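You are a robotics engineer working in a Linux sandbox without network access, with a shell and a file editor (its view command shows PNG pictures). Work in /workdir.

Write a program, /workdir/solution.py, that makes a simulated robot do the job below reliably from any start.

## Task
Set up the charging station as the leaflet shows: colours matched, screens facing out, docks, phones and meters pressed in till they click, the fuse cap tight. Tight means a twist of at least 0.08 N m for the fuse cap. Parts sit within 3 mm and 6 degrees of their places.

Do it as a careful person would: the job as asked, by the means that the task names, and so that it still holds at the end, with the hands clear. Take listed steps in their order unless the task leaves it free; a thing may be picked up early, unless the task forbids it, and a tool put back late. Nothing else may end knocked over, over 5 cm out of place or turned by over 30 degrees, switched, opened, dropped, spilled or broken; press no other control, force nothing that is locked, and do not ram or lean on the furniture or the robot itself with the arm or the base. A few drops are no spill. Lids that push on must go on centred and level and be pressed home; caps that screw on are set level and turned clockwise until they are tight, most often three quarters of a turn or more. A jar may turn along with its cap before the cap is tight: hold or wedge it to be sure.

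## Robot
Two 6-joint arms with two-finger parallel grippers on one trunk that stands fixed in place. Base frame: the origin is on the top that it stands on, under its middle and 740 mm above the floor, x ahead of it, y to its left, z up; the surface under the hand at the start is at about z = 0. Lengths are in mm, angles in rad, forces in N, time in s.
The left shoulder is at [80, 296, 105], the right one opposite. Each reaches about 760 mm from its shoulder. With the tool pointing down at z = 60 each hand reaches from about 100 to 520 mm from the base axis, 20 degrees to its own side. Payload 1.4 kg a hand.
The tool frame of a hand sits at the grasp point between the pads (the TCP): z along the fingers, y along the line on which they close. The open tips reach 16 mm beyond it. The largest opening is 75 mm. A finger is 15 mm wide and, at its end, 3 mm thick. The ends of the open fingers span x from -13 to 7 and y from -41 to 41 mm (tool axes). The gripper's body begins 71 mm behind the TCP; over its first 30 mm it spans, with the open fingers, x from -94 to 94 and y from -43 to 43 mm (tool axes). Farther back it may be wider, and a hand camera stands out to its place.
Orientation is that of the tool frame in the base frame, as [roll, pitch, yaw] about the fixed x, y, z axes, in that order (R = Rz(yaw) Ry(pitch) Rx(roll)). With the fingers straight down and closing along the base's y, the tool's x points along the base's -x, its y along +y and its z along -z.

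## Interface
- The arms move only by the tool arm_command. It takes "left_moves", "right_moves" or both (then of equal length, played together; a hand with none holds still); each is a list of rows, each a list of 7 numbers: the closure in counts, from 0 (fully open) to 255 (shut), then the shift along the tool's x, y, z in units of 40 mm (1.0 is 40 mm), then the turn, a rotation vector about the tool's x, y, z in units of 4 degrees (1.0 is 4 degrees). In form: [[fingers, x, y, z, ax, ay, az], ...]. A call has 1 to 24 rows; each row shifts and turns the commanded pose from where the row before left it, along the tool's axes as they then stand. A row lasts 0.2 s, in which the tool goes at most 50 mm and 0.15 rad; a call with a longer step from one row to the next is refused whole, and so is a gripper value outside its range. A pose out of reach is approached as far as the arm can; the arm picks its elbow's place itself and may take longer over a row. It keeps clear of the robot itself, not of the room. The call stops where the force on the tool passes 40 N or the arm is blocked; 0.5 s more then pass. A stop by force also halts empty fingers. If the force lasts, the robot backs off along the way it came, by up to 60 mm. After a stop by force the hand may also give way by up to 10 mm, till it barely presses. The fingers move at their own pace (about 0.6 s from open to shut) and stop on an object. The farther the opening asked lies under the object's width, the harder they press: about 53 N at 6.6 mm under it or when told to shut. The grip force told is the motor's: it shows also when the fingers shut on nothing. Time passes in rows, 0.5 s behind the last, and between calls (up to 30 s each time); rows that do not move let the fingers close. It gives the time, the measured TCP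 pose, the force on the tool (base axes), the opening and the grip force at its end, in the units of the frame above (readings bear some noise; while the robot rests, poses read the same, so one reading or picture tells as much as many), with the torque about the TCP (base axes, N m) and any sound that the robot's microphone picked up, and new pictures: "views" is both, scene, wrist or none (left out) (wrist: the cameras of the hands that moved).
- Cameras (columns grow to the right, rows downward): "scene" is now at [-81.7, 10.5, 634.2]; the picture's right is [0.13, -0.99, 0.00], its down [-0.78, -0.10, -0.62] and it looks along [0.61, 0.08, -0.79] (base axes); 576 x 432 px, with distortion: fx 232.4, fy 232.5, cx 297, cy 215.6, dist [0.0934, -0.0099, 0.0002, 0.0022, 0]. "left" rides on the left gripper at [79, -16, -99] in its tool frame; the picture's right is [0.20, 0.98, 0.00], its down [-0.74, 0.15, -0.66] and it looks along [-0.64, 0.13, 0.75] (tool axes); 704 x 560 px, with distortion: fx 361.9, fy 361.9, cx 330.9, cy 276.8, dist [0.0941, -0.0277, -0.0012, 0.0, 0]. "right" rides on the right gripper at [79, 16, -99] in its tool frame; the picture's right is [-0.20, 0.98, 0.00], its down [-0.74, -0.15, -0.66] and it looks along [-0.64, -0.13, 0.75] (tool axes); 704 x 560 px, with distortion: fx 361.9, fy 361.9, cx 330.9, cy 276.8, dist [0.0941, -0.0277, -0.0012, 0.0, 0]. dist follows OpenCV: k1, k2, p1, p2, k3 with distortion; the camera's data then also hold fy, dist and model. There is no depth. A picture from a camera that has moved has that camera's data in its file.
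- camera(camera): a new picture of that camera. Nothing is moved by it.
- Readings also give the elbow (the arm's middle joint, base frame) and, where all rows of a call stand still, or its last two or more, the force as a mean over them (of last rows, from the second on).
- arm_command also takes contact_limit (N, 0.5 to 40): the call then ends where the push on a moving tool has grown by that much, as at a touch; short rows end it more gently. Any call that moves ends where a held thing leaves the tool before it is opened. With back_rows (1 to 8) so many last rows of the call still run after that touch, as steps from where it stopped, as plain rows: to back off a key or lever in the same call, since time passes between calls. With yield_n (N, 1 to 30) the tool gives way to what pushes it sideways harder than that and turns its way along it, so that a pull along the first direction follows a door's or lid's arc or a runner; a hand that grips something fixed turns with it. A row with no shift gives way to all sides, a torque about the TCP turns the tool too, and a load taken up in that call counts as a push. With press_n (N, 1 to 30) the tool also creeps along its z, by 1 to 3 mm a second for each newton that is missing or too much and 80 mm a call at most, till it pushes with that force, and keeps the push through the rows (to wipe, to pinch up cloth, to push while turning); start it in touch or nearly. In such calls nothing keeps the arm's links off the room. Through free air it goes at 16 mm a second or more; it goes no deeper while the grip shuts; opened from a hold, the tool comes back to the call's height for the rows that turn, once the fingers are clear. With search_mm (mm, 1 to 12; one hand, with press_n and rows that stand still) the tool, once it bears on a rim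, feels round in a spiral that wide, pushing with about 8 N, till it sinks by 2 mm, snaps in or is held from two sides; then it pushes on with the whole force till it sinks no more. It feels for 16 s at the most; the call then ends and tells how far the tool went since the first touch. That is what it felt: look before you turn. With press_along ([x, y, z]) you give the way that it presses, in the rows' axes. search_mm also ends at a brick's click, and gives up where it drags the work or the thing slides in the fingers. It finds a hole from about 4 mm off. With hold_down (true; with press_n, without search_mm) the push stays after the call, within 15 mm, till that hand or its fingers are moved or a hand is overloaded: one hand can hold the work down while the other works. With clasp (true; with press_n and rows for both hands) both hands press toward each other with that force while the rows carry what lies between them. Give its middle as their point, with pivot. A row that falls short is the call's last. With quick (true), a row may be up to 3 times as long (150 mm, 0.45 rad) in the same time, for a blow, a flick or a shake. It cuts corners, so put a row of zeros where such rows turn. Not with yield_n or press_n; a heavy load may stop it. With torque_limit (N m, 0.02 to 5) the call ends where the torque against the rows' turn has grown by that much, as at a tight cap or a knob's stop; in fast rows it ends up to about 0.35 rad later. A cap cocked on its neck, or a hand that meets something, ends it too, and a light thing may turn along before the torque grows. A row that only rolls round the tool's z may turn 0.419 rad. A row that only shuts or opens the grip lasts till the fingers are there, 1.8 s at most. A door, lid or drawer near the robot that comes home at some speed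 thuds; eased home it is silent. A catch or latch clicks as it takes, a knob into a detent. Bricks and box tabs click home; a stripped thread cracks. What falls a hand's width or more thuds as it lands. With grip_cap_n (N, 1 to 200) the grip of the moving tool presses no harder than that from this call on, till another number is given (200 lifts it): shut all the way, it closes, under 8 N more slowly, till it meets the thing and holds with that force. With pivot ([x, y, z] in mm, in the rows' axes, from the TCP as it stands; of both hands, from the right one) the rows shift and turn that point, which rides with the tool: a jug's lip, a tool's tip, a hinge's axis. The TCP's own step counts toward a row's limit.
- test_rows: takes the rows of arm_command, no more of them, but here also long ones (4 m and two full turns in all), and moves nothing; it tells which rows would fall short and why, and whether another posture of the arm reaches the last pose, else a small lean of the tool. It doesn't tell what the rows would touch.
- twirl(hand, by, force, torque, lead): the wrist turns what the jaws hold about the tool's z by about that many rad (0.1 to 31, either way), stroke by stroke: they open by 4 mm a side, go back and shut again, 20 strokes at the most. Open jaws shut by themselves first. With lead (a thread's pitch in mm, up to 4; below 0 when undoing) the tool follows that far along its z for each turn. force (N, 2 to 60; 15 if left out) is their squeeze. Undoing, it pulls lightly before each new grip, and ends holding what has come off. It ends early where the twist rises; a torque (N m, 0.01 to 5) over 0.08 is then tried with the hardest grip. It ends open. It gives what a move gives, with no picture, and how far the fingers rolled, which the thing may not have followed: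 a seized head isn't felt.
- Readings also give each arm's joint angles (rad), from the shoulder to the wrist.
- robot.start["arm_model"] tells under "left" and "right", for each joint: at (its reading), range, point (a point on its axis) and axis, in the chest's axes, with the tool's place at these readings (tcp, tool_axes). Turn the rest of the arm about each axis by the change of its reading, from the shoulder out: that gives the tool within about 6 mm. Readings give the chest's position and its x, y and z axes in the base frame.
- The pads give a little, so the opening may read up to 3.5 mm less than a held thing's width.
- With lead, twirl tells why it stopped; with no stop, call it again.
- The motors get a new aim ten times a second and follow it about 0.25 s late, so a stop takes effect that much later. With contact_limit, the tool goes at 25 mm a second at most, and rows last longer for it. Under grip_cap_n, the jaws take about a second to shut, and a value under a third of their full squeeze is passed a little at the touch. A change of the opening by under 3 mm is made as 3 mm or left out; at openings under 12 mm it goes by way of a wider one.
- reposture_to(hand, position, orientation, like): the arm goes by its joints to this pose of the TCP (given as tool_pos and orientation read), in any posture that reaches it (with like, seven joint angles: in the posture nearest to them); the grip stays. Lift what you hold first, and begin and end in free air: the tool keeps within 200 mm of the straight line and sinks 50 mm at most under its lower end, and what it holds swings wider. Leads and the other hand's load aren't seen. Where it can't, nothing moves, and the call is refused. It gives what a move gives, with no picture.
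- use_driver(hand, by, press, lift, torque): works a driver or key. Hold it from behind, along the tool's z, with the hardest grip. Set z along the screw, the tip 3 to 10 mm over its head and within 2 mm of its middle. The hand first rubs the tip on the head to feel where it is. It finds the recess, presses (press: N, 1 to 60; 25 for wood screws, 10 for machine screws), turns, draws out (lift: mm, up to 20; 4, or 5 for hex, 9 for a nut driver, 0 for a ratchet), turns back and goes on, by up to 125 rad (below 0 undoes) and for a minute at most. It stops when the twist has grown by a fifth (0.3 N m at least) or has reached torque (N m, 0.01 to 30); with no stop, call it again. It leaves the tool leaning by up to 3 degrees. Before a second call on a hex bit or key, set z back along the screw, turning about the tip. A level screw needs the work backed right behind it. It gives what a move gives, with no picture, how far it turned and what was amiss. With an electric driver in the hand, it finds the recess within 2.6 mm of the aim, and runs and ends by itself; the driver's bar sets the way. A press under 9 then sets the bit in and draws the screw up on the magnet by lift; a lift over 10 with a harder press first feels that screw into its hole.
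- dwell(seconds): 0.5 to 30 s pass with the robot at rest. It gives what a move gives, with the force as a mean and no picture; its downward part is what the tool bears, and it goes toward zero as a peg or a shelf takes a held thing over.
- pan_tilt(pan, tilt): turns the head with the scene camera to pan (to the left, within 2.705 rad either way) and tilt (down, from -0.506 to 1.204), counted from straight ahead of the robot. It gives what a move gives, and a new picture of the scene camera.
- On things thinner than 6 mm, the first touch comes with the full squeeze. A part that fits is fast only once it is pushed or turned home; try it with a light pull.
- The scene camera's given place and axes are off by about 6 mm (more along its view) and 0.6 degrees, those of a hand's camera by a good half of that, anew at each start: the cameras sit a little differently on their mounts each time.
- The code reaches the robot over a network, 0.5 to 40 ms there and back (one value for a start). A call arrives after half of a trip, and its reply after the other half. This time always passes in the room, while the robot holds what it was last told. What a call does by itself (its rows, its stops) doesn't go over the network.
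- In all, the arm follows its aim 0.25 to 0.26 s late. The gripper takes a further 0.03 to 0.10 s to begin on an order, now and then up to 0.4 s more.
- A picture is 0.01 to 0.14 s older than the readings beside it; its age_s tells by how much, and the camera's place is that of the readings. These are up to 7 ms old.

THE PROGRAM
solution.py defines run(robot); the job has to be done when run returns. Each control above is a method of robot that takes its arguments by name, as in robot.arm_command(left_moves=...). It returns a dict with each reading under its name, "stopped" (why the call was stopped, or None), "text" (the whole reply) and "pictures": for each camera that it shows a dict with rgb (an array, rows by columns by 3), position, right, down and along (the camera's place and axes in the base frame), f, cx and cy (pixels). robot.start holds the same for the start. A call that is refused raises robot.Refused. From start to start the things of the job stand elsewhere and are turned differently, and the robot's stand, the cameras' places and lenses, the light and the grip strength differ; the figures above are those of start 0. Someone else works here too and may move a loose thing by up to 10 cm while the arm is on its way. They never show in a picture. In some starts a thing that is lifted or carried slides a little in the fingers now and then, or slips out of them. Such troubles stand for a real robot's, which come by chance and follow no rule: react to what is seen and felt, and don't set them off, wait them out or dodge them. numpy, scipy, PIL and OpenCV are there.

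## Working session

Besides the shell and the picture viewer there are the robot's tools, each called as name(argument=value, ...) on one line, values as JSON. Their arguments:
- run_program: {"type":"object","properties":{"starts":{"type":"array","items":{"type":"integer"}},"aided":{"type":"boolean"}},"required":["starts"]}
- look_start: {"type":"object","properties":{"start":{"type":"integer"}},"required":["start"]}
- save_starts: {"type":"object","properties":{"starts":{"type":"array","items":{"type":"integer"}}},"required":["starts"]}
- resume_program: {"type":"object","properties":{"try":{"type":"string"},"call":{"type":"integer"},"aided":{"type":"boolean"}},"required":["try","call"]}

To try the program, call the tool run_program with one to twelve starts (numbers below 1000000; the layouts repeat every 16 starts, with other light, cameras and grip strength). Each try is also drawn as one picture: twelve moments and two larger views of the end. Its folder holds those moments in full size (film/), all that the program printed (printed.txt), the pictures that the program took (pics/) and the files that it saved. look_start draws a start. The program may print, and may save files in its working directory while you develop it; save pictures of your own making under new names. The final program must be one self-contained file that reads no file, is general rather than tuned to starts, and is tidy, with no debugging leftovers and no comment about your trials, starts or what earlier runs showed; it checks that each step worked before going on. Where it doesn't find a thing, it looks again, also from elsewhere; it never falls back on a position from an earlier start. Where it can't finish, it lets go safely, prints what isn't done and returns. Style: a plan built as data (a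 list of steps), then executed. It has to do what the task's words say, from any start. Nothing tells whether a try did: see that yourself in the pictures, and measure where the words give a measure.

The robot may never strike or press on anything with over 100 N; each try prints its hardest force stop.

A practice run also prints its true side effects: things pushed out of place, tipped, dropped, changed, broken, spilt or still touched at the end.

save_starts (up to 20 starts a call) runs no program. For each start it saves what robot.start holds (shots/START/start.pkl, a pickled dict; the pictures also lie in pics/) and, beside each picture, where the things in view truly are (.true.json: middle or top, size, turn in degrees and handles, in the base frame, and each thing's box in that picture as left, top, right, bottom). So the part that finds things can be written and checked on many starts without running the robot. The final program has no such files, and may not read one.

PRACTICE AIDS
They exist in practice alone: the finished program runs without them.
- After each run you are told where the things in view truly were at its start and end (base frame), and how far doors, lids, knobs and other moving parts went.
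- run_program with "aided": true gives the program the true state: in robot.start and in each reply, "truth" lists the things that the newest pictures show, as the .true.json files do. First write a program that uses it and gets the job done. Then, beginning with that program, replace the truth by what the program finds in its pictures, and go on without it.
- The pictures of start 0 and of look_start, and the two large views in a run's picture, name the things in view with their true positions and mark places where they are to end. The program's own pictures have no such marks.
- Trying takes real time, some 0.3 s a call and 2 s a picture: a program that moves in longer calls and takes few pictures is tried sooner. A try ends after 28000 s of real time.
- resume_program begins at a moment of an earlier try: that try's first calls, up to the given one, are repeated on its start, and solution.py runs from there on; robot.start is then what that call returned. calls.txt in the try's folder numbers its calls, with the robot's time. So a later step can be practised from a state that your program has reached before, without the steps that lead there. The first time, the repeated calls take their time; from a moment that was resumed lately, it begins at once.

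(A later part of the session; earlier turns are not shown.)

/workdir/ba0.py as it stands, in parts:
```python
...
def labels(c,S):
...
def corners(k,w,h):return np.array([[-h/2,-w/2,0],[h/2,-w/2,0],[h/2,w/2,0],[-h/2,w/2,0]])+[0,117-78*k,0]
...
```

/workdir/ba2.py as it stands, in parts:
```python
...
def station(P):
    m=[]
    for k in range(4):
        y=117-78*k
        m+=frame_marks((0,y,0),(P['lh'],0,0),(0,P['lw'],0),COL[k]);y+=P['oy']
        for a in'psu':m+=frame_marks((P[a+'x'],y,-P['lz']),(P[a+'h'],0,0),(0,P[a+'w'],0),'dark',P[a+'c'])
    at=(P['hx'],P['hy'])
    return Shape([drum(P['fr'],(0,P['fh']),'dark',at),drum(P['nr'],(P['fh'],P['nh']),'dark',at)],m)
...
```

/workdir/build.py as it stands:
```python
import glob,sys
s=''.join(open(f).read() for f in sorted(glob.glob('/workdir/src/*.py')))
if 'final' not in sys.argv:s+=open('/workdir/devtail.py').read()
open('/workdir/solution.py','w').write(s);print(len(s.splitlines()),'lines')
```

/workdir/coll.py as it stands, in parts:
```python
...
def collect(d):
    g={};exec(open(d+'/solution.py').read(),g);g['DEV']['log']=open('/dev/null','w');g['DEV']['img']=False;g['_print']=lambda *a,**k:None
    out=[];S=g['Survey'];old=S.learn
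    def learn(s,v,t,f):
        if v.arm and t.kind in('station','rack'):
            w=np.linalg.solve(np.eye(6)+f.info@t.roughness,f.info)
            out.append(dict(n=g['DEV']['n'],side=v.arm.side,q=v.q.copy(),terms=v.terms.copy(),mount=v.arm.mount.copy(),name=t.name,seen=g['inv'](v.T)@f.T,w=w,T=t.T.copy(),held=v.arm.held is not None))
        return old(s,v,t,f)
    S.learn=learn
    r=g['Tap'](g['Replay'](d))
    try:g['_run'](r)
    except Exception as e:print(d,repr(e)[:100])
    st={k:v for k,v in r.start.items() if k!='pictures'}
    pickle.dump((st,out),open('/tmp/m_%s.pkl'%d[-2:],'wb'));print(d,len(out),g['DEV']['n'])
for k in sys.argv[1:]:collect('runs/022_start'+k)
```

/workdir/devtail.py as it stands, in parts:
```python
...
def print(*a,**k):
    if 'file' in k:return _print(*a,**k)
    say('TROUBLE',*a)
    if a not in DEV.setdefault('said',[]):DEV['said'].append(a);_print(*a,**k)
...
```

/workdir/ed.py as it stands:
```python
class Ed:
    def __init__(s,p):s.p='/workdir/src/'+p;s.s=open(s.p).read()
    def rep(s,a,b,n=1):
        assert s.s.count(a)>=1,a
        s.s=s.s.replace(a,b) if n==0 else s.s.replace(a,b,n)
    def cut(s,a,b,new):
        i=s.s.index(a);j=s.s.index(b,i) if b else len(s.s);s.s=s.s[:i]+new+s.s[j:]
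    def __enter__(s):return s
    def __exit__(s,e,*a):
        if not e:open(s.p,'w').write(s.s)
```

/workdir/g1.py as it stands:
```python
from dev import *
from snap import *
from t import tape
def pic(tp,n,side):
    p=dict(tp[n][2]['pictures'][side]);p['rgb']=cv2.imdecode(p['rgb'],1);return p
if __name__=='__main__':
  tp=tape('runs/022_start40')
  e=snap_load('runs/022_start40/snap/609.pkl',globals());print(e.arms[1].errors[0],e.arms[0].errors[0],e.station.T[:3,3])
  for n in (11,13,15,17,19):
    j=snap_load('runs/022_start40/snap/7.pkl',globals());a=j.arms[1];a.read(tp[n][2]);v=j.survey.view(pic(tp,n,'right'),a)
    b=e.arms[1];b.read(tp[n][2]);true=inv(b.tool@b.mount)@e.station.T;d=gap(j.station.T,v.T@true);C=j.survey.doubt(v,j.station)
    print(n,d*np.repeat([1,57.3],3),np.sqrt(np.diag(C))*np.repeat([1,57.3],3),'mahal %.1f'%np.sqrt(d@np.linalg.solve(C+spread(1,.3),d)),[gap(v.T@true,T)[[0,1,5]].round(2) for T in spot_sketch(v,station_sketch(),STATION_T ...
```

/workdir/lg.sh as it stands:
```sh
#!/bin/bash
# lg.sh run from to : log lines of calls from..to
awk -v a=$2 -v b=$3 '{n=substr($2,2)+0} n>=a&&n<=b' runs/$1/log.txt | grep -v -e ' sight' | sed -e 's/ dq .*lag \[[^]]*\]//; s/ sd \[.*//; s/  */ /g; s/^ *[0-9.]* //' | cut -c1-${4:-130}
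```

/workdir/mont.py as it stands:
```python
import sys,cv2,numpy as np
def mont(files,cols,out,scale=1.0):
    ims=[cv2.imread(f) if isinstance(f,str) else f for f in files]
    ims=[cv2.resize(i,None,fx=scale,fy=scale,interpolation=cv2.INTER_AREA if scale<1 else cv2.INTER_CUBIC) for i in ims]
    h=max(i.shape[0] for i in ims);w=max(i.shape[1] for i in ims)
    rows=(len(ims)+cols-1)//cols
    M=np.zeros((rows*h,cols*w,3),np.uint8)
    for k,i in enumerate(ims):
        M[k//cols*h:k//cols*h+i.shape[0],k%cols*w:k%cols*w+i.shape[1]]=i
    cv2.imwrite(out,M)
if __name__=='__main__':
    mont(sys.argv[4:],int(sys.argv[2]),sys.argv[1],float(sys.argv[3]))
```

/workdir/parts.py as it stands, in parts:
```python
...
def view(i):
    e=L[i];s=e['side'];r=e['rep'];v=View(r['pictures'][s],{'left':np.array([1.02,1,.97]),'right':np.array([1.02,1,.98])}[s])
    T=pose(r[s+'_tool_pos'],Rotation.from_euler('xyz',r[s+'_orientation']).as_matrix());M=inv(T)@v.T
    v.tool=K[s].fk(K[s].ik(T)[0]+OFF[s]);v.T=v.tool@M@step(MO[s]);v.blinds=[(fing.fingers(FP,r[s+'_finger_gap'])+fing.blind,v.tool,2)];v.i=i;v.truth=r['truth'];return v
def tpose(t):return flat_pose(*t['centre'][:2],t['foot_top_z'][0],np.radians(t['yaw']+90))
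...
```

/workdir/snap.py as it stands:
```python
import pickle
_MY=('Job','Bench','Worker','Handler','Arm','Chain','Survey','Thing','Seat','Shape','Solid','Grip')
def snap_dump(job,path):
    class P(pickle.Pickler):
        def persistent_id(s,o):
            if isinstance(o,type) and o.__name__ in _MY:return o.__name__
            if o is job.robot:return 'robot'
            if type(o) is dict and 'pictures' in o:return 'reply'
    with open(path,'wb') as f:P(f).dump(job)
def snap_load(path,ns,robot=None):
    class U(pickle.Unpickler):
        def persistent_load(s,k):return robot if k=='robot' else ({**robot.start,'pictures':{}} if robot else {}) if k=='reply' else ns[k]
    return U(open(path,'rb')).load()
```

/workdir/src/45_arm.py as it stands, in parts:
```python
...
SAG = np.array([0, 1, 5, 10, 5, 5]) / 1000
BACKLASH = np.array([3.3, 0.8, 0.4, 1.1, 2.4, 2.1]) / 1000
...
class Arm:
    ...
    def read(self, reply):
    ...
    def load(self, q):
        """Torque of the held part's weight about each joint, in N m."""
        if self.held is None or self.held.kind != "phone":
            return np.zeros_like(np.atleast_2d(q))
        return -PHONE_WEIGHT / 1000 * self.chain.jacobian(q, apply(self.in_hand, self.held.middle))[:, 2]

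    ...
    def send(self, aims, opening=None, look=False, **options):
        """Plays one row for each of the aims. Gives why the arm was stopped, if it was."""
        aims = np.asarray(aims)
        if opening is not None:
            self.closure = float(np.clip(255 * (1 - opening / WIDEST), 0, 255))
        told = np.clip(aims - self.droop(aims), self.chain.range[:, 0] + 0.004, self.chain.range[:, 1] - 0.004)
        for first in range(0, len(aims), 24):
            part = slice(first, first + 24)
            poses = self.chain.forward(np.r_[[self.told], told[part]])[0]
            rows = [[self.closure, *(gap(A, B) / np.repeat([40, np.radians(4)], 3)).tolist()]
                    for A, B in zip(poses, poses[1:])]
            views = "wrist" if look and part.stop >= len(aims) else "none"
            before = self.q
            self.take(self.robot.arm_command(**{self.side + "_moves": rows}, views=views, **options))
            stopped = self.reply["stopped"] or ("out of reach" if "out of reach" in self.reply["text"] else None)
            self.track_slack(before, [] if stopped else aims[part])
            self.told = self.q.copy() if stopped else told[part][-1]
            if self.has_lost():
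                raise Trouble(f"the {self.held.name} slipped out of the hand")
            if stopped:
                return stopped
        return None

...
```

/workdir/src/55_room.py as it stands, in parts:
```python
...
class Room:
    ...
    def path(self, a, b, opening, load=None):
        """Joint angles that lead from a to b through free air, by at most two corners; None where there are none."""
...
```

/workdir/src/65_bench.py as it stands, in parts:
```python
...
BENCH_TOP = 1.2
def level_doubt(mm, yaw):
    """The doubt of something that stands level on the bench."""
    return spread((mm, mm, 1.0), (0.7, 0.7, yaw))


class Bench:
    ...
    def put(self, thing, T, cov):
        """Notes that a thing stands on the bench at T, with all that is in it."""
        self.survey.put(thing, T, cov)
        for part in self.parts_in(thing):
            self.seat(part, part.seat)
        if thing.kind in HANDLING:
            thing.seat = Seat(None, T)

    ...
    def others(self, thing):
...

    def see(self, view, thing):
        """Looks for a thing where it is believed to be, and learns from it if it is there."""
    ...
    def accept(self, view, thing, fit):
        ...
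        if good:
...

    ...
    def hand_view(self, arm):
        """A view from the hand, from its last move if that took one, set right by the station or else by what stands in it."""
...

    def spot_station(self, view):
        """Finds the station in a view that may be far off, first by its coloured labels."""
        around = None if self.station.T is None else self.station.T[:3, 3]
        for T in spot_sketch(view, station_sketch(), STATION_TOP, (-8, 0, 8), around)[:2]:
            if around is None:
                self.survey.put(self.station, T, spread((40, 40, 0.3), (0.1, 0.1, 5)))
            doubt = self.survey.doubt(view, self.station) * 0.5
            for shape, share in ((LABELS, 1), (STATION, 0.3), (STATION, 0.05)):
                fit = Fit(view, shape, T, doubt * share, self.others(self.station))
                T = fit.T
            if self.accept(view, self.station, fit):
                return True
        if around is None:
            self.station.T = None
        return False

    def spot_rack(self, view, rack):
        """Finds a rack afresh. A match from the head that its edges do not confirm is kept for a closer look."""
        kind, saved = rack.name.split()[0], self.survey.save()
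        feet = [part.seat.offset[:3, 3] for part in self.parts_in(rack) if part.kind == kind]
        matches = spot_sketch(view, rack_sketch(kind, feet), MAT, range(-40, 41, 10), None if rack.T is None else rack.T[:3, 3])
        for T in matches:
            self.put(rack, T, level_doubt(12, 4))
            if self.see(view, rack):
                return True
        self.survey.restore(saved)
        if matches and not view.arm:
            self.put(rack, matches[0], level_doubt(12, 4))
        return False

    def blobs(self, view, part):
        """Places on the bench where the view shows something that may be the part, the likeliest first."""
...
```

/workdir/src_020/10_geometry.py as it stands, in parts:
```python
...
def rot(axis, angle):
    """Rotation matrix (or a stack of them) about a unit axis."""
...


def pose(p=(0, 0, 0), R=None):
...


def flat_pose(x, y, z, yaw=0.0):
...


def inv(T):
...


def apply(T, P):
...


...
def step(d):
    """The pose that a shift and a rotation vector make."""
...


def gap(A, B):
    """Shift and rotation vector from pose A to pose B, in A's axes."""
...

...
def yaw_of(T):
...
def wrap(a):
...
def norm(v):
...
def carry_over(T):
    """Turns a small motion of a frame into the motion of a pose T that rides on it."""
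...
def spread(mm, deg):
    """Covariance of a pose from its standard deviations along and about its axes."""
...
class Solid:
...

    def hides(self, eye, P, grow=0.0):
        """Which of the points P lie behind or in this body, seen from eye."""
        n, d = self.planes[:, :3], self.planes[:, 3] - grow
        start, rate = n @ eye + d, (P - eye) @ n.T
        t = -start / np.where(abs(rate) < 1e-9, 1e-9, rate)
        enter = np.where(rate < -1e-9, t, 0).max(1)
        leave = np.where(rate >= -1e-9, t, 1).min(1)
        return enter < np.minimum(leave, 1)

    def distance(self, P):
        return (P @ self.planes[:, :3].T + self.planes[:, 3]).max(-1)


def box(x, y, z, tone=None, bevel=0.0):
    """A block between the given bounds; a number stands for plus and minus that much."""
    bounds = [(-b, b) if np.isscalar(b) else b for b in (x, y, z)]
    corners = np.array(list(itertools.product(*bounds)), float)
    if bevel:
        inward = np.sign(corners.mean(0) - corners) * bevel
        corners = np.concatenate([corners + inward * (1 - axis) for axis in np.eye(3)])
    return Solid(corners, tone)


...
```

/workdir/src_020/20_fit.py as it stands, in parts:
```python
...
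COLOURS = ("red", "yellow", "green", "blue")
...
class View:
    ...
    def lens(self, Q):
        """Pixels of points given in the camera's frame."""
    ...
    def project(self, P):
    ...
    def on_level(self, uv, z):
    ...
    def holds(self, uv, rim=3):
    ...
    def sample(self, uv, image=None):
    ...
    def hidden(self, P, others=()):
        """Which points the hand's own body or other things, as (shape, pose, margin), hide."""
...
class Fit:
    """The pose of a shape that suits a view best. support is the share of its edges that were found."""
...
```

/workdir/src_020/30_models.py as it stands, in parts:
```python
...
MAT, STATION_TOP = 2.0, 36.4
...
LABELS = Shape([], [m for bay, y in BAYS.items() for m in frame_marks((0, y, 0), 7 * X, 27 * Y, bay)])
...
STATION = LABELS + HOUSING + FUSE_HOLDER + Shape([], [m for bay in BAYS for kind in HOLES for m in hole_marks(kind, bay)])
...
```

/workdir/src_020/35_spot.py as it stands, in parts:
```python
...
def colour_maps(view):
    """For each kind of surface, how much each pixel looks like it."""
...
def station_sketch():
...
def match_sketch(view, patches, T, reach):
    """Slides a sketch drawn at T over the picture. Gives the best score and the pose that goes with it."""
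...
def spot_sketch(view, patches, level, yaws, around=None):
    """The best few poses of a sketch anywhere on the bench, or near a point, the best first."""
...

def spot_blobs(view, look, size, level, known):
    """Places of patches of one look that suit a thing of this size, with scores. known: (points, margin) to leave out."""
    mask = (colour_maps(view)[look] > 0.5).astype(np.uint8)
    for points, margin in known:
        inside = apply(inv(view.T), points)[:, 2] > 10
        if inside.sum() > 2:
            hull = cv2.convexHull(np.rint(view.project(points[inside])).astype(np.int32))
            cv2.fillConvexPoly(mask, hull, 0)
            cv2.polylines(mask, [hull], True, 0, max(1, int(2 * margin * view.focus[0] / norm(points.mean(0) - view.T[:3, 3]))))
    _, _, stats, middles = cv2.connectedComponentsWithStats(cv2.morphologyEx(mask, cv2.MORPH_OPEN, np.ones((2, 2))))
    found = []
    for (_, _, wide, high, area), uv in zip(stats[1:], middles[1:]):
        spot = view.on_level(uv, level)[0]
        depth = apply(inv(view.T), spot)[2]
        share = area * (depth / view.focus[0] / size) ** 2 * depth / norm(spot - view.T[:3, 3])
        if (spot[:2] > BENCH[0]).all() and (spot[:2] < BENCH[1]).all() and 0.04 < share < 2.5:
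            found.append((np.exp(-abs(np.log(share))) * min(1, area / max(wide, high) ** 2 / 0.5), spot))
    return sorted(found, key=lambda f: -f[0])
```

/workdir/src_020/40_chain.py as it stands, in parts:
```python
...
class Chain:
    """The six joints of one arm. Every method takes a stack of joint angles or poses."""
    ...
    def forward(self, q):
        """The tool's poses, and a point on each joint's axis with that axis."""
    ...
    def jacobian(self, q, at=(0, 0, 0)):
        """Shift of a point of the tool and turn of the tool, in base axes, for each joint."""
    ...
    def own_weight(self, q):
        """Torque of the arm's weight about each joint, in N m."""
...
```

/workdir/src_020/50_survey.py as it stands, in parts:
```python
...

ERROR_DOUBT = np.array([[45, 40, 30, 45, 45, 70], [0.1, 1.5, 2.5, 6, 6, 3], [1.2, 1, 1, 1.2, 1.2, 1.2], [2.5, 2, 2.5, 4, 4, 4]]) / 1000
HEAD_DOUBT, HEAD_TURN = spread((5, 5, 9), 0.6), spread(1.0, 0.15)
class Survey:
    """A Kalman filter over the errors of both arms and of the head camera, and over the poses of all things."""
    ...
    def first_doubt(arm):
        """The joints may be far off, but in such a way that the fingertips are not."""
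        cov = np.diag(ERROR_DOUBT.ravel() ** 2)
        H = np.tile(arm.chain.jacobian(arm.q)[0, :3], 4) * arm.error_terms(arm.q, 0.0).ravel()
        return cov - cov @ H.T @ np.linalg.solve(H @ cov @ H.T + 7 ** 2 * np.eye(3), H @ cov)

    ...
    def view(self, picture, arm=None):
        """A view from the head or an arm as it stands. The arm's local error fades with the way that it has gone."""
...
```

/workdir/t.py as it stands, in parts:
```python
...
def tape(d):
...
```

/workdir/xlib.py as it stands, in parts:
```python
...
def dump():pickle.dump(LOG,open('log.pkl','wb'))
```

```bash
cd /workdir && sleep 30; cat /tmp/c1.txt; cat > bl.py <<'E'
from dev import *
from scipy.optimize import least_squares
def solve(k,extra,verbose=False):
    st,M=pickle.load(open('/tmp/m_%s.pkl'%k,'rb'));ch={s:Chain(st,s) for s in('left','right')}
    names=sorted({m['name'] for m in M});T0={m['name']:m['T'] for m in M}
    sd=np.r_[np.array([[45,40,30,45,45,70],[.1,1.5,2.5,6,6,3],[1.2,1,1,1.2,1.2,1.2]]).ravel()/1000,extra]+1e-9
    mu=np.r_[np.zeros(6),SAG,BACKLASH,np.zeros(len(extra))];na=len(sd)
    G={s:[m for m in M if m['side']==s] for s in ch};L={}
    for s in ch:
        L[s]=[]
        for m in G[s]:
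            tool=ch[s].forward(m['q'])[0][0];C=tool@m['mount'];J=block_diag(C[:3,:3].T,C[:3,:3].T)@ch[s].jacobian(m['q'],m['mount'][:3,3])[0]
            H=carry_over(m['seen'])@J;cov=np.linalg.inv(m['w']+1e-6*np.eye(6))+H@np.diag(ERROR_DOUBT[-1]**2)@H.T
            L[s].append(np.linalg.inv(np.linalg.cholesky(cov)))
        L[s]=np.array(L[s])
    def res(x):
        r=[x[:2*na]];TT={n:T0[n]@step(x[2*na+6*i:][:6]) for i,n in enumerate(names)}
        for i,s in enumerate(ch):
            p=mu+sd*x[i*na:][:na];e=p[:18].reshape(3,6);g=G[s]
            q=np.array([m['q']+(m['terms'][:3]*e).sum(0) for m in g]);T=step(p[18:24])@ch[s].forward(q)[0]@step(p[24:30])@np.array([m['mount']@m['seen'] for m in g])
            D=np.linalg.inv(np.array([TT[m['name']] for m in g]))@T;d=np.c_[D[:,:3,3],Rotation.from_matrix(D[:,:3,:3]).as_rotvec()]
            r.append(np.einsum('nij,nj->ni',L[s],d).ravel())
        return np.concatenate(r)
    f=least_squares(res,np.zeros(2*na+6*len(names)),loss='soft_l1',f_scale=2,x_scale='jac',max_nfev=25)
    i=names.index('station');S=T0['station']@step(f.x[2*na+6*i:][:6]);o=[]
    for i,s in enumerate(ch):
        p=mu+sd*f.x[i*na:][:na];q=ch[s].home;tr=q+p[:6]+p[6:12]*ch[s].own_weight(q)[0]
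        tip=(step(p[18:24])@ch[s].forward(tr)[0][0]@step(p[24:30]))[:3,3]-ch[s].tool[:3,3]
        o.append('%s b%s t%s tip%s'%((p[:6]*1000).round().astype(int),(p[18:24]*np.repeat([1,1000],3)).round().astype(int),(p[24:30]*np.repeat([1,1000],3)).round().astype(int),tip.round().astype(int)))
    print('  cost %.0f n %d dS %s'%(f.cost,len(M),(S-T0['station'])[:3,3].round(1)),' | '.join(o))
z=[0]*6
if __name__=='__main__':
  for k in sys.argv[1:]:
    print(k);solve(k,z+z);solve(k,[15,15,5,0,0,0]+z);solve(k,z+[15,15,15,0,0,0]);solve(k,[15,15,5,.02,.02,0,15,15,15,.02,.02,0])
E
python bl.py 35 43 46 40
```

```text
35
  cost 159 n 183 dS [-1.6  0.1 -1.9] [-16  21  -8  55  18  67] b[0 0 0 0 0 0] t[0 0 0 0 0 0] tip[-10   8  -4] | [ 34   1   4   1  37 -16] b[0 0 0 0 0 0] t[0 0 0 0 0 0] tip[ 0  5 -3]
  cost 127 n 183 dS [-0.  -4.6 -2.1] [ -5  13 -14  62  15  66] b[ 5 -1 -3  0  0  0] t[0 0 0 0 0 0] tip[-7  3 -4] | [ 20   6  -1  -7  39 -18] b[-5  1  3  0  0  0] t[0 0 0 0 0 0] tip[-4  0 -2]
  cost 116 n 183 dS [-1.4  0.9 -7.1] [-18  16 -15  52  16  68] b[0 0 0 0 0 0] t[2 0 5 0 0 0] tip[-12   8  -8] | [ 37   7 -10  -6  38 -15] b[0 0 0 0 0 0] t[0 0 2 0 0 0] tip[ 1  5 -7]
  cost 92 n 183 dS [ 0.6 -4.3 -4.6] [ -6  11 -16  60  17  67] b[ 5 -1 -3  1  1  0] t[ 0  0  2  3 -2  0] tip[-8  3 -6] | [ 20   7 -11 -13  41 -18] b[-5  1  3 -1 -1  0] t[ 1  0  2 -4  4  0] tip[-3  0 -4]
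43
  cost 108 n 175 dS [-1.7 -0.2 -3.5] [ 23   1  -1 -70  -3  62] b[0 0 0 0 0 0] t[0 0 0 0 0 0] tip[ 15 -12  -6] | [-14  -5   3 -17  25 -47] b[0 0 0 0 0 0] t[0 0 0 0 0 0] tip[  3 -11  -3]
  cost 107 n 175 dS [-2.6  3.6 -3.7] [ 13   1  -1 -69  -4  62] b[-3  0  0  0  0  0] t[0 0 0 0 0 0] tip[12 -8 -6] | [ -4  -3   3 -19  25 -47] b[3 0 0 0 0 0] t[0 0 0 0 0 0] tip[ 6 -8 -4]
  cost 90 n 175 dS [-1.2  0.3 -5.9] [ 24   3   1 -71  -3  62] b[0 0 0 0 0 0] t[0 1 2 0 0 0] tip[ 15 -11  -8] | [-13  -2  -5 -19  25 -45] b[0 0 0 0 0 0] t[0 0 2 0 0 0] tip[  3 -11  -6]
  cost 80 n 175 dS [-1.7  4.3 -4.8] [ 12   4  -3 -69  -1  62] b[-3  0  0  1 -2  0] t[0 0 1 3 0 0] tip[12 -7 -7] | [ -3  -5  -7 -22  27 -47] b[ 3  0  0 -1  2  0] t[ 0  0  2 -3  3  0] tip[ 7 -7 -5]
46
  cost 116 n 173 dS [-0.4  0.3 -0.9] [-25  -7  -9 -12 -24  -5] b[0 0 0 0 0 0] t[0 0 0 0 0 0] tip[-1  3 -1] | [ 24  -3 -30 -49  21 -12] b[0 0 0 0 0 0] t[0 0 0 0 0 0] tip[15  4 -2]
  cost 114 n 173 dS [ 2.5 -4.2 -1.4] [-13  -7 -10 -11 -24  -5] b[ 4  0 -1  0  0  0] t[0 0 0 0 0 0] tip[ 6  1 -2] | [ 10   1 -24 -52  20 -14] b[-4  0  1  0  0  0] t[0 0 0 0 0 0] tip[11  0 -2]
  cost 98 n 173 dS [ 0.2  1.4 -3.4] [-26  -6 -14 -16 -24  -5] b[0 0 0 0 0 0] t[0 1 2 0 0 0] tip[-2  4 -4] | [ 24   0 -28 -51  21 -12] b[0 0 0 0 0 0] t[0 1 2 0 0 0] tip[15  5 -4]
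  cost 83 n 173 dS [ 2.8 -4.3 -4.9] [-12  -7 -16 -12 -22  -5] b[ 4  0 -1  0  5  0] t[0 0 1 3 1 0] tip[ 6  1 -4] | [  8   9 -24 -54  17  -9] b[-4  0  1  0 -5  0] t[ 0  0  2 -1 -1  0] tip[10  0 -5]
40
  cost 122 n 164 dS [-0.8  0.1 -1.2] [-27  10 -15   2  19  56] b[0 0 0 0 0 0] t[0 0 0 0 0 0] tip[ 1 10 -2] | [ 39  -8   2 -86  26  45] b[0 0 0 0 0 0] t[0 0 0 0 0 0] tip[20 12 -4]
  cost 114 n 164 dS [ 1.1 -5.5 -1.2] [-10   7 -17   6  18  55] b[ 6  0 -1  0  0  0] t[0 0 0 0 0 0] tip[ 6  4 -2] | [ 20  -5  -3 -89  26  44] b[-6  0  1  0  0  0] t[0 0 0 0 0 0] tip[15  5 -3]
  cost 104 n 164 dS [-0.6  0.5 -3.1] [-28   7 -18   3  18  56] b[0 0 0 0 0 0] t[1 0 2 0 0 0] tip[ 0 10 -4] | [ 39  -5 -10 -89  26  45] b[0 0 0 0 0 0] t[-1  0  0  0  0  0] tip[21 12 -5]
  cost 93 n 164 dS [ 1.6 -5.1 -2.2] [-11   7 -19   5  19  56] b[ 6  0 -1  0  0  0] t[0 0 1 2 0 0] tip[ 6  4 -3] | [ 20  -6 -10 -93  28  43] b[-6  0  1  0  0  0] t[ 0  0  0 -3  4  0] tip[16  5 -5]
```

```bash
cd /workdir && cat > /tmp/e.py <<'E'
import sys;sys.path.insert(0,'/workdir')
from ed import Ed
with Ed('50_survey.py') as e:
    e.rep("[[45, 40, 30, 45, 45, 70], ","[[35, 25, 25, 50, 40, 70], ")
    e.rep("7 ** 2 * np.eye(3)","np.diag([14, 14, 6]) ** 2")
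with Ed('35_spot.py') as e:
    e.rep("def spot_blobs(",'''def shake_sketch(view, patches, T, cov):
    """The best few poses of a sketch that is believed to be at T, give or take cov."""
    chance, found = np.random.default_rng(0), [(0.0, T)]
    for share, count, reach in ((1.2, 60, 45), (0.4, 40, 14), (0.15, 24, 6)):
        shakes = chance.multivariate_normal(np.zeros(6), cov, count) * share
        found += [match_sketch(view, patches, best @ step(d), reach) for d, (_, best) in zip(shakes, itertools.cycle(found))]
        found = sorted(found, key=lambda f: -f[0])[:4]
    return [T for score, T in found if score > 0.2]


def spot_blobs(''')
with Ed('65_bench.py') as e:
    e.cut("    def spot_station(self, view):","    def spot_rack(",'''    def spot_station(self, view):
        """Finds the station in a view that may be far off, first by its coloured labels."""
        known = self.station.T is not None
        matches = (shake_sketch(view, station_sketch(), self.station.T, self.survey.doubt(view, self.station)) if known
                   else spot_sketch(view, station_sketch(), STATION_TOP, (-8, 0, 8)))
        for T in matches[:3]:
            if not known:
                self.survey.put(self.station, T, spread((40, 40, 0.3), (0.1, 0.1, 5)))
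            doubt = self.survey.doubt(view, self.station) + known * spread(4, 2)
            for shape, share in ((LABELS, 0.4), (STATION, 0.15), (STATION, 0.05), (STATION, 0.02)):
                fit = Fit(view, shape, T, doubt * share, self.others(self.station))
                T = fit.T
            if self.accept(view, self.station, fit):
                return True
        if not known:
            self.station.T = None
        return False

''')
E
python /tmp/e.py && cat > g2.py <<'E'
from g1 import *
import glob,os
rng=np.random.default_rng(int(sys.argv[1]))
for k in sys.argv[2:]:
    d='runs/022_start'+k;tp=tape(d);sn=sorted(int(os.path.basename(p)[:-4]) for p in glob.glob(d+'/snap/*.pkl'))
    e=snap_load(d+'/snap/%d.pkl'%sn[-1],globals());o=[];t0=time.time()
    for n in range(sn[0]+1,sn[2]+1):
        for i,s in enumerate(('left','right')):
            if s in tp[n][2]['pictures']:
              for rep in range(3):
                j=snap_load(d+'/snap/%d.pkl'%sn[0],globals());a=j.arms[i];sl=j.survey.slot[a];C0=Survey.first_doubt(a);j.survey.cov[np.ix_(sl,sl)]=C0
                if rep:a.errors[0]=e.arms[i].errors[0]+1.5*rng.multivariate_normal(np.zeros(6),C0[:6,:6])
                a.read(tp[n][2]);v=j.survey.view(pic(tp,n,s),a)
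                b=e.arms[i];b.read(tp[n][2]);true=inv(b.tool@b.mount)@e.station.T;dd=gap(j.station.T,v.T@true);C=j.survey.doubt(v,j.station)
                m=np.sqrt(dd@np.linalg.solve(C+spread(1,.3),dd));r='see' if j.see(v,j.station) else 'spot' if j.spot_station(v) else 'NO'
                er=gap(inv(v.T)@j.station.T,true)
                o.append('%s%.1f:%s%s'%(s[0],m,r,'' if r=='NO' or norm(er[:3])<5 else '(ERR %.0f)'%norm(er[:3])))
    print(k,' '.join(o),'%.0fs'%(time.time()-t0),flush=True)
E
(python g2.py 1 33 34 35 36 38 > /tmp/c1.txt 2>&1 &) ; python g2.py 0 40 43 44 45; sleep 10; cat /tmp/c1.txt
```

```text
40 l1.9:see l1.8:see l4.4:see l1.9:see l4.5:see l2.8:see r3.9:spot r3.1:see r2.7:spot r4.3:spot r3.6:spot r3.8:see r4.5:spot r4.1:see r4.5:see r4.7:spot r4.3:see r4.7:see r4.8:NO r3.1:spot r5.2:spot 75s
43 l3.2:spot l3.5:spot l2.6:see l3.3:see l2.5:see l3.2:see r2.5:see r3.6:see r3.1:see r2.6:see r4.6:spot r3.1:see 30s
44 l2.1:see l4.0:see l4.7:spot l2.1:see l2.5:see l3.5:see r1.8:see r3.2:see r4.3:spot r1.9:see r3.9:see r3.7:see 14s
45 l2.7:see l2.0:see l4.5:spot l2.9:see l3.6:see l3.0:see r2.7:see r3.2:see r4.2:see r2.8:see r5.0:spot r2.7:see 16s
33 l2.6:see l3.7:spot l2.5:see l2.6:see l3.1:see l2.8:see r2.3:see r4.8:see r5.2:spot r2.3:see r3.9:see r2.3:see 21s
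34 l1.2:see l3.2:spot l2.8:see l1.2:see(ERR 6) l2.7:see(ERR 6) l3.2:see(ERR 6) r2.4:see r4.0:spot r3.6:spot r2.5:see r2.1:see r3.8:see 28s
35 l2.5:see l2.3:see l5.6:spot l2.7:see l3.6:see l2.1:see r2.2:see r4.2:spot r2.3:see r2.2:see r2.9:see r3.7:see 21s
36 l4.0:see l3.4:see l4.4:see l4.0:see l3.4:see l2.5:see r2.4:see r1.7:see r5.1:see r2.6:see r3.8:spot r3.4:see 12s
38 l1.8:see l4.7:see l4.8:see l1.9:see l4.2:spot l3.5:see r2.1:see r1.2:see r1.6:see r2.2:see r4.7:spot r3.4:see 19s
```

```bash
cd /workdir && python build.py && grep -n -E "LOST|STEP the green dock|STEP fetching the green" runs/022_start{35,44,46}/log.txt | head; ./lg.sh 022_start35 0 1000 150 | grep -E "green dock|TROUBLE" | head -30; cat pk.py | head -20
```

```text
2169 lines
runs/022_start35/log.txt:177: 260.6 #127 STEP fetching the green dock
runs/022_start35/log.txt:684: 930.4 #507 STEP the green dock
runs/022_start44/log.txt:217: 316.5 #154 STEP fetching the green dock
runs/022_start44/log.txt:465: 529.8 #282 LOST yellow dock [346.15 114.34  64.89]
runs/022_start44/log.txt:495: 581.4 #301 STEP the green dock
runs/022_start46/log.txt:212: 298.3 #141 STEP fetching the green dock
runs/022_start46/log.txt:552: 602.5 #324 LOST yellow dock [282.71 355.04  62.64]
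runs/022_start46/log.txt:588: 680.9 #373 STEP the green dock
#127 STEP fetching the green dock
#168 TROUBLE fetching the green dock: the green dock was not found
#212 TROUBLE fetching the green dock: the green dock was not found
#256 TROUBLE fetching the green dock: the green dock was not found
#300 TROUBLE fetching the green dock: the green dock was not found
#507 STEP the green dock
#507 TROUBLE the green dock: no green dock got into its seat
#507 TROUBLE the green dock: no green dock got into its seat
#507 TROUBLE the green dock: no green dock got into its seat
#507 TROUBLE the green dock: no green dock got into its seat
#552 TROUBLE the green phone: the green dock is not in its place
#552 TROUBLE the green phone: the green dock is not in its place
#552 TROUBLE the green phone: the green dock is not in its place
#552 TROUBLE the green phone: the green dock is not in its place
#716 TROUBLE not done: fetching the green dock, the green dock, the green phone
#716 TROUBLE clock 1260 calls 716 cpu 95
import sys,os
from mont import mont
fs=[]
for a in sys.argv[3:]:
    d,ns=a.split(':');d='runs/%s/dbg/'%(d if '_' in d else sorted(x for x in os.listdir('runs') if x.endswith('_start'+d))[-1]);al=sorted(os.listdir(d))
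    fs+=[d+min(al,key=lambda f:abs(int(f[:4])-int(n))) for n in ns.split(',')]
print([f[-8:-4] for f in fs]);mont(fs,int(sys.argv[1]),'v/a.png',float(sys.argv[2]))
```

```bash
cd /workdir && cat > /tmp/x.py <<'E'
import sys;sys.path.insert(0,'/workdir')
from g1 import *
ims=[]
for k,lo,hi,m in(('35',127,168,4),('44',281,301,2),('46',323,345,2)):
    tp=tape('runs/022_start'+k);c=0
    for n in range(lo,hi):
        for s in tp[n][2]['pictures']:
            if s!='scene' and c<m and tp[n][0]=='arm_command' and tp[n][2][s+'_finger_gap']>70:
                im=pic(tp,n,s)['rgb'][::-1,::-1,::-1].copy();cv2.putText(im,'%s:%d'%(k,n),(5,30),0,1,(0,0,255),2);ims.append(cv2.resize(im,None,fx=.6,fy=.6,interpolation=cv2.INTER_AREA));c+=1
    print([(t['name'],t['centre'],t['yaw'],t.get('tilt')) for n in range(lo,hi) for t in tp[n][2].get('truth') or [] if t['name']==('green dock' if k=='35' else 'yellow dock')][-1:])
cv2.imwrite('v/a.png',np.vstack([np.hstack(ims[:4]),np.hstack(ims[4:8])]))
E
python /tmp/x.py
```

```text
[('green dock', [511.0, 110.0, 15.0], 2.0, 0)]
[('yellow dock', [284.0, 76.0, 16.0], -134.0, 90)]
[('yellow dock', [270.0, 333.0, 16.0], 92.0, 90)]
```

View /workdir/v/a.png

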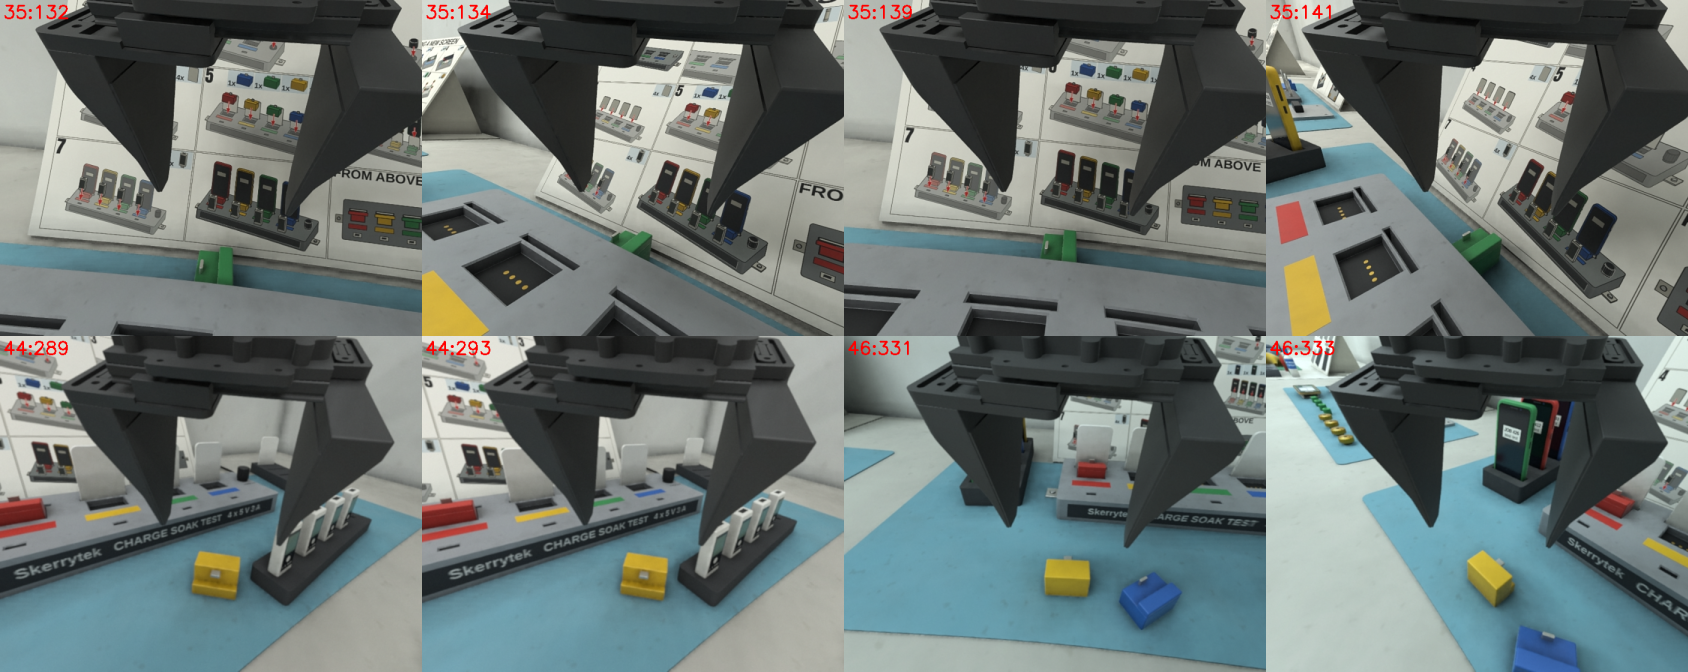

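```bash
cd /workdir && python - <<'E'
from dev import *
from t import tape
tp=tape('runs/022_start44');print(np.array(tp[0][2]['arm_model']['left']['range']),tp[0][2]['left_joint angles'])
E
cat > /tmp/e.py <<'E'
import sys;sys.path.insert(0,'/workdir')
from ed import Ed
with Ed('10_geometry.py') as e:
    e.cut("    def hides(self, eye, P, grow=0.0):","    def distance(self, P):",'''    def entry(self, eye, P, grow=0.0):
        """At which share of the way from eye to each of the points P this body begins (1: nowhere), and by which face."""
        n, d = self.planes[:, :3], self.planes[:, 3] - grow
        start, rate = n @ eye + d, (P - eye) @ n.T
        t = -start / np.where(abs(rate) < 1e-9, 1e-9, rate)
        enter, leave = np.where(rate < -1e-9, t, 0), np.where(rate >= -1e-9, t, 1).min(1)
        return np.where(enter.max(1) < np.minimum(leave, 1), enter.max(1), 1), enter.argmax(1)

    def hides(self, eye, P, grow=0.0):
        """Which of the points P lie behind or in this body, seen from eye."""
        return self.entry(eye, P, grow)[0] < 1

''')
    e.cut("    def distance(self, P):","def box(","\n")
with Ed('35_spot.py') as e:
    e.rep("def spot_blobs(",'''class Patch:
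    """The free pixels round a point of a view, to judge poses of a thing of one colour by."""

    def __init__(self, view, point, radius, colour, others):
        self.eye = view.T[:3, 3]
        reach = radius * view.focus[0] / apply(inv(view.T), point)[2]
        grid = np.mgrid[-1:1:90j, -1:1:90j].reshape(2, -1).T
        uv = view.project(point) + 1.2 * reach * grid[norm(grid) < 1]
        uv = uv[view.holds(uv)]
        self.ends = view.on_level(uv, 0)
        free = ~view.hidden(view.on_level(uv, point[2] + 8), others)
        self.ends, uv = self.ends[free], uv[free][None]
        self.colour = view.sample(uv, colour_maps(view)[colour])[0]
        self.light = np.log(view.sample(uv)[0].max(1) + 0.03)

    def misfit(self, shape, T):
        """The share of the thing's area that a pose leaves unexplained: by its colour, and by an even light on each face."""
        eye, ends = apply(inv(T), self.eye), apply(inv(T), self.ends)
        nearest, side, filled = np.ones(len(ends)), np.zeros(len(ends), int), np.zeros(len(ends))
        for solid in shape.solids:
            share, face = solid.entry(eye, ends)
            front = share < nearest
            sides = (np.c_[solid.planes[:, :3], -solid.planes[:, :3]]).argmax(1)
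            nearest[front], side[front], filled[front] = share[front], sides[face[front]], solid.tone in COLOURS
        weight = filled * self.colour
        even = np.bincount(side, weight * self.light) / (np.bincount(side, weight) + 1e-6)
        uneven = weight * np.minimum((self.light - even[side]) ** 2 / 0.3 ** 2, 1)
        return np.array([((filled - self.colour) ** 2).sum(), uneven.sum()]) / (self.colour.sum() + 1)


def spot_blobs(''')
E
python /tmp/e.py; grep -n "\.distance(" src/*.py | cut -c1-120
cat > id1.py <<'E'
from g1 import *
import glob,os
def resting(part,R,spot,yaw=0.0):
    R=rot(Z,yaw)@R
    return pose(np.r_[spot[:2]-(R@part.middle)[:2],BENCH_TOP-(part.corners@R[2]).min()],R)
FACES=[np.eye(3)]+[rot(a,s*np.pi/2) for a in(Y,X) for s in(-1,1)]+[rot(Y,np.pi)]
def cases(d,every=1):
    tp=tape(d);sn=sorted(int(os.path.basename(p)[:-4]) for p in glob.glob(d+'/snap/*.pkl'));c=0
    for n in range(sn[2]+1,len(tp)):
        for i,s in enumerate(('left','right')):
            r=tp[n][2]
            if s in r['pictures'] and tp[n][0]=='arm_command' and r[s+'_finger_gap']>74:
                j=snap_load(d+'/snap/%d.pkl'%max(x for x in sn if x<=n),globals());a=j.arms[i];a.held=None;a.read(r);a.reply={**r,'pictures':{s:pic(tp,n,s)}};v=None
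                for t in r.get('truth') or []:
                    if t['name'].endswith('dock') and t['centre'][2]<25:
                        p=np.array(t['centre']);v=v or j.hand_view(a);Q=apply(inv(v.T),p)
                        if Q[2]>50 and norm(Q)<330 and v.holds(v.lens(Q),30):yield n,j,v,j.docks[t['name'].split()[0]],t
if __name__=='__main__':
  out=[]
  for k in sys.argv[1:]:
    for n,j,v,part,t in cases('runs/022_start'+k):
        near=[s for _,s in j.blobs(v,part) if norm(s-t['centre'])<45]
        if not near:print(k,n,part.name,'no blob');continue
        spot=near[0];t0=time.time();j.put(part,flat_pose(*spot[:2],BENCH_TOP),level_doubt(7,14));doubt,others=j.survey.doubt(v,part),j.others(part)
        P=Patch(v,spot,42,part.name.split()[0],others);R=[]
        for fi,F in enumerate(FACES):
            for yaw in np.radians(range(0,360,30)):
                T=resting(part,F,spot,yaw);A=carry_over(inv(part.T)@T);f=Fit(v,part.shape,T,A@doubt@A.T,others)
                R.append((fi,f.T,f.support,f.seen,*P.misfit(part.shape,f.T)))
        out.append((k,n,part.name,t,R,norm(spot-v.T[:3,3])))
        R.sort(key=lambda r:r[4]+r[5]);b=R[0];rv=next(r for r in R if norm(gap(b[1],r[1])[3:])>.5)
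        print(k,n,part.name[:3],'tilt',t['tilt'],'dyaw %4.0f'%np.degrees(wrap(yaw_of(b[1])-np.radians(t['yaw']+90))),'d%.0f'%norm(spot-v.T[:3,3]),'best f%d s%.2f seen%.2f c%.3f l%.3f'%(b[0],*b[2:]),'| rival f%d s%.2f seen%.2f c%.3f l%.3f'%(rv[0],*rv[2:]),'%.1fs'%(time.time()-t0),flush=True)
  pickle.dump(out,open('/tmp/id_%s.pkl'%sys.argv[1],'wb'))
E
(timeout 560 python id1.py 35 36 38 > /tmp/c1.txt 2>&1 &) ; timeout 560 python id1.py 44 46 40 > /tmp/c2.txt 2>&1; wc -l /tmp/c[12].txt; awk 'NR%2' /tmp/c2.txt | head -50
```

```text
[[-2.58  3.02]
 [-1.54  2.06]
 [ 0.    0.  ]
 [ 0.03  3.05]
 [-1.54  1.54]
 [ 0.03  3.11]
 [-2.06  2.06]] [0.209, 0.435, 0.0, 1.34, 1.377, 1.56, 0.201]
src/55_room.py:161:        out = np.min([self.distance(T, balls, without) for balls in hand_balls(self.arm.side, round(o
src/55_room.py:165:        return np.minimum(out, self.distance(T @ load[1], load[0].balls, without)) if load else out
src/60_route.py:72:                blind = room.distance(tools, sight, [self.part], 1.0) < 0
src/75_job.py:35:        space = room.distance(T, np.array([[0, 0, 40, 0.0]]), [part], 200, floor=False)
  42 /tmp/c1.txt
  37 /tmp/c2.txt
  79 total
44 136 red tilt 0 dyaw    0 d206 best f0 s0.86 seen0.25 c0.115 l0.058 | rival f5 s0.71 seen0.19 c0.092 l0.128 2.6s
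44 257 yel tilt 0 dyaw    2 d215 best f0 s1.00 seen0.66 c0.048 l0.170 | rival f5 s0.42 seen0.63 c0.110 l0.332 5.4s
44 289 yel tilt 90 dyaw -138 d217 best f1 s0.97 seen0.65 c0.018 l0.153 | rival f5 s0.91 seen0.58 c0.068 l0.152 4.7s
44 297 yel tilt 90 dyaw -161 d221 best f1 s0.99 seen0.65 c0.022 l0.150 | rival f2 s0.90 seen0.58 c0.071 l0.142 5.8s
44 303 gre tilt 0 dyaw    2 d220 best f0 s0.89 seen0.59 c0.029 l0.123 | rival f2 s0.53 seen0.59 c0.116 l0.120 4.8s
44 333 blu tilt 3 dyaw    1 d215 best f0 s0.99 seen0.66 c0.052 l0.154 | rival f5 s0.46 seen0.59 c0.098 l0.191 3.6s
46 314 yel tilt 0 dyaw    1 d226 best f0 s0.95 seen0.66 c0.030 l0.140 | rival f1 s0.70 seen0.68 c0.075 l0.187 6.3s
46 331 blu tilt 0 dyaw    1 d224 best f0 s0.94 seen0.63 c0.026 l0.116 | rival f5 s0.49 seen0.59 c0.097 l0.126 5.7s
46 338 yel tilt 90 dyaw   85 d221 best f1 s0.92 seen0.60 c0.030 l0.051 | rival f0 s0.54 seen0.60 c0.067 l0.061 4.2s
46 340 yel tilt 90 dyaw -141 d221 best f1 s0.89 seen0.63 c0.169 l0.074 | rival f2 s0.69 seen0.59 c0.201 l0.170 4.6s
46 352 blu tilt 0 dyaw    1 d223 best f0 s0.91 seen0.64 c0.027 l0.111 | rival f5 s0.49 seen0.59 c0.100 l0.121 5.8s
46 354 blu tilt 0 dyaw    1 d255 best f0 s1.00 seen0.59 c0.030 l0.152 | rival f5 s0.66 seen0.64 c0.096 l0.151 3.4s
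46 371 blu tilt 0 dyaw    1 d224 best f0 s0.94 seen0.63 c0.029 l0.115 | rival f5 s0.47 seen0.59 c0.097 l0.127 4.6s
46 375 gre tilt 0 dyaw    3 d223 best f0 s0.75 seen0.71 c0.045 l0.083 | rival f1 s0.34 seen0.68 c0.149 l0.083 5.4s
46 416 blu tilt 0 dyaw    1 d226 best f0 s1.00 seen0.59 c0.030 l0.108 | rival f5 s0.43 seen0.60 c0.052 l0.168 5.1s
40 288 red tilt 0 dyaw    2 d232 best f0 s1.00 seen0.68 c0.032 l0.198 | rival f5 s0.78 seen0.62 c0.095 l0.243 6.9s
40 329 gre tilt 0 dyaw    1 d293 best f0 s0.99 seen0.69 c0.021 l0.187 | rival f5 s0.47 seen0.62 c0.150 l0.363 4.4s
40 356 gre tilt 0 dyaw    1 d219 best f0 s1.00 seen0.64 c0.014 l0.147 | rival f2 s0.90 seen0.57 c0.050 l0.321 6.1s
40 397 blu tilt 0 dyaw    2 d217 best f0 s0.91 seen0.67 c0.026 l0.150 | rival f1 s0.47 seen0.67 c0.107 l0.203 5.8s
```

```bash
cd /workdir && sleep 45; grep -E "^35 1[3-6]. gre" /tmp/c1.txt | head -8; grep "no blob" /tmp/c[12].txt | head; cat > id2.py <<'E'
from dev import *
import glob
D=sum([pickle.load(open(f,'rb')) for f in glob.glob('/tmp/id_*.pkl')],[])
def right(r,t):
    return r[0]==1 if t['tilt']>80 else r[1][2,2]>.95 and abs(wrap(yaw_of(r[1])-np.radians(t['yaw']+90)))<.25
for wl,ws in((0,0),(0,.1),(0,.2),(.3,.1),(.3,.2),(.5,.2),(.5,.3),(1,.3)):
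    M=[];W=[]
    for k,n,name,t,R,dist in D:
        sc=lambda r:r[4]+wl*r[5]+ws*(1-r[2]);R=sorted(R,key=sc);b=R[0];rv=next(r for r in R if norm(gap(b[1],r[1])[3:])>.5)
        (M if right(b,t) else W).append((sc(rv)-sc(b),sc(b),b[2],b[3],int(k),n))
    M=np.array(M);print(wl,ws,len(M),'margins',np.percentile(M[:,0],[3,10,25,50]).round(3)*100,'best',np.percentile(M[:,1],[50,90,97])*100,'wrong',[(round(w[0]*100,1),round(w[1]*100),round(w[2],2),round(w[3],2),*w[4:]) for w in np.array(W).tolist()])
E
python id2.py
```

```text
35 132 gre tilt 0 dyaw   -1 d203 best f0 s0.98 seen0.32 c0.019 l0.161 | rival f5 s0.84 seen0.24 c0.135 l0.158 2.8s
35 134 gre tilt 0 dyaw   -0 d206 best f0 s0.82 seen0.21 c0.065 l0.074 | rival f1 s0.51 seen0.20 c0.284 l0.101 3.8s
35 139 gre tilt 0 dyaw   -0 d208 best f0 s1.00 seen0.30 c0.018 l0.152 | rival f3 s0.57 seen0.22 c0.145 l0.144 2.9s
35 141 gre tilt 0 dyaw   -0 d216 best f0 s0.80 seen0.34 c0.048 l0.191 | rival f5 s0.36 seen0.32 c0.291 l0.366 4.0s
35 149 gre tilt 0 dyaw   -1 d208 best f0 s0.98 seen0.31 c0.016 l0.122 | rival f5 s0.84 seen0.23 c0.153 l0.120 4.0s
35 151 gre tilt 0 dyaw   -0 d215 best f0 s0.78 seen0.34 c0.049 l0.200 | rival f5 s0.65 seen0.27 c0.072 l0.391 4.7s
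35 166 gre tilt 0 dyaw   -0 d209 best f0 s1.00 seen0.30 c0.017 l0.133 | rival f5 s0.83 seen0.22 c0.163 l0.124 2.8s
35 168 gre tilt 0 dyaw    0 d216 best f0 s0.79 seen0.32 c0.054 l0.184 | rival f1 s0.48 seen0.33 c0.091 l0.332 4.4s
0 0 88 margins [0.9 1.4 2.1 4.6] best [ 2.91  6.13 13.43] wrong [(0.3, 9, 0.57, 0.25, 44.0, 136.0), (0.4, 5, 0.87, 0.58, 35.0, 466.0), (1.8, 20, 0.46, 0.64, 36.0, 309.0), (0.3, 3, 0.71, 0.62, 38.0, 242.0), (0.7, 3, 0.71, 0.36, 38.0, 242.0)]
0 0.1 90 margins [1.7 2.8 4.6 6.8] best [ 3.5   8.41 14.06] wrong [(0.1, 12, 0.75, 0.2, 44.0, 136.0), (0.4, 6, 0.88, 0.58, 35.0, 466.0), (2.3, 26, 0.46, 0.64, 36.0, 309.0)]
0 0.2 91 margins [2.7 4.  6.7 8.9] best [ 4.08 10.57 15.44] wrong [(0.5, 7, 0.88, 0.58, 35.0, 466.0), (2.2, 31, 0.46, 0.64, 36.0, 309.0)]
0.3 0.1 91 margins [ 3.7  5.2  8.2 10.9] best [ 7.9  13.63 16.38] wrong [(0.4, 10, 0.88, 0.58, 35.0, 466.0), (2.3, 36, 0.46, 0.64, 36.0, 309.0)]
0.3 0.2 91 margins [ 4.7  6.5 10.1 13.8] best [ 8.29 15.75 18.48] wrong [(0.5, 11, 0.88, 0.58, 35.0, 466.0), (2.4, 41, 0.46, 0.64, 36.0, 309.0)]
0.5 0.2 91 margins [ 4.5  7.7 11.2 16.2] best [11.58 19.23 21.14] wrong [(0.5, 14, 0.88, 0.58, 35.0, 466.0), (2.5, 48, 0.46, 0.64, 36.0, 309.0)]
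0.5 0.3 91 margins [ 5.8  8.9 13.4 18.3] best [12.06 21.11 22.93] wrong [(0.6, 15, 0.88, 0.58, 35.0, 466.0), (2.4, 53, 0.46, 0.64, 36.0, 309.0)]
1 0.3 92 margins [ 5.4  9.9 15.8 19.1] best [20.28 30.77 32.58] wrong [(0.7, 22, 0.88, 0.58, 35.0, 466.0)]
```

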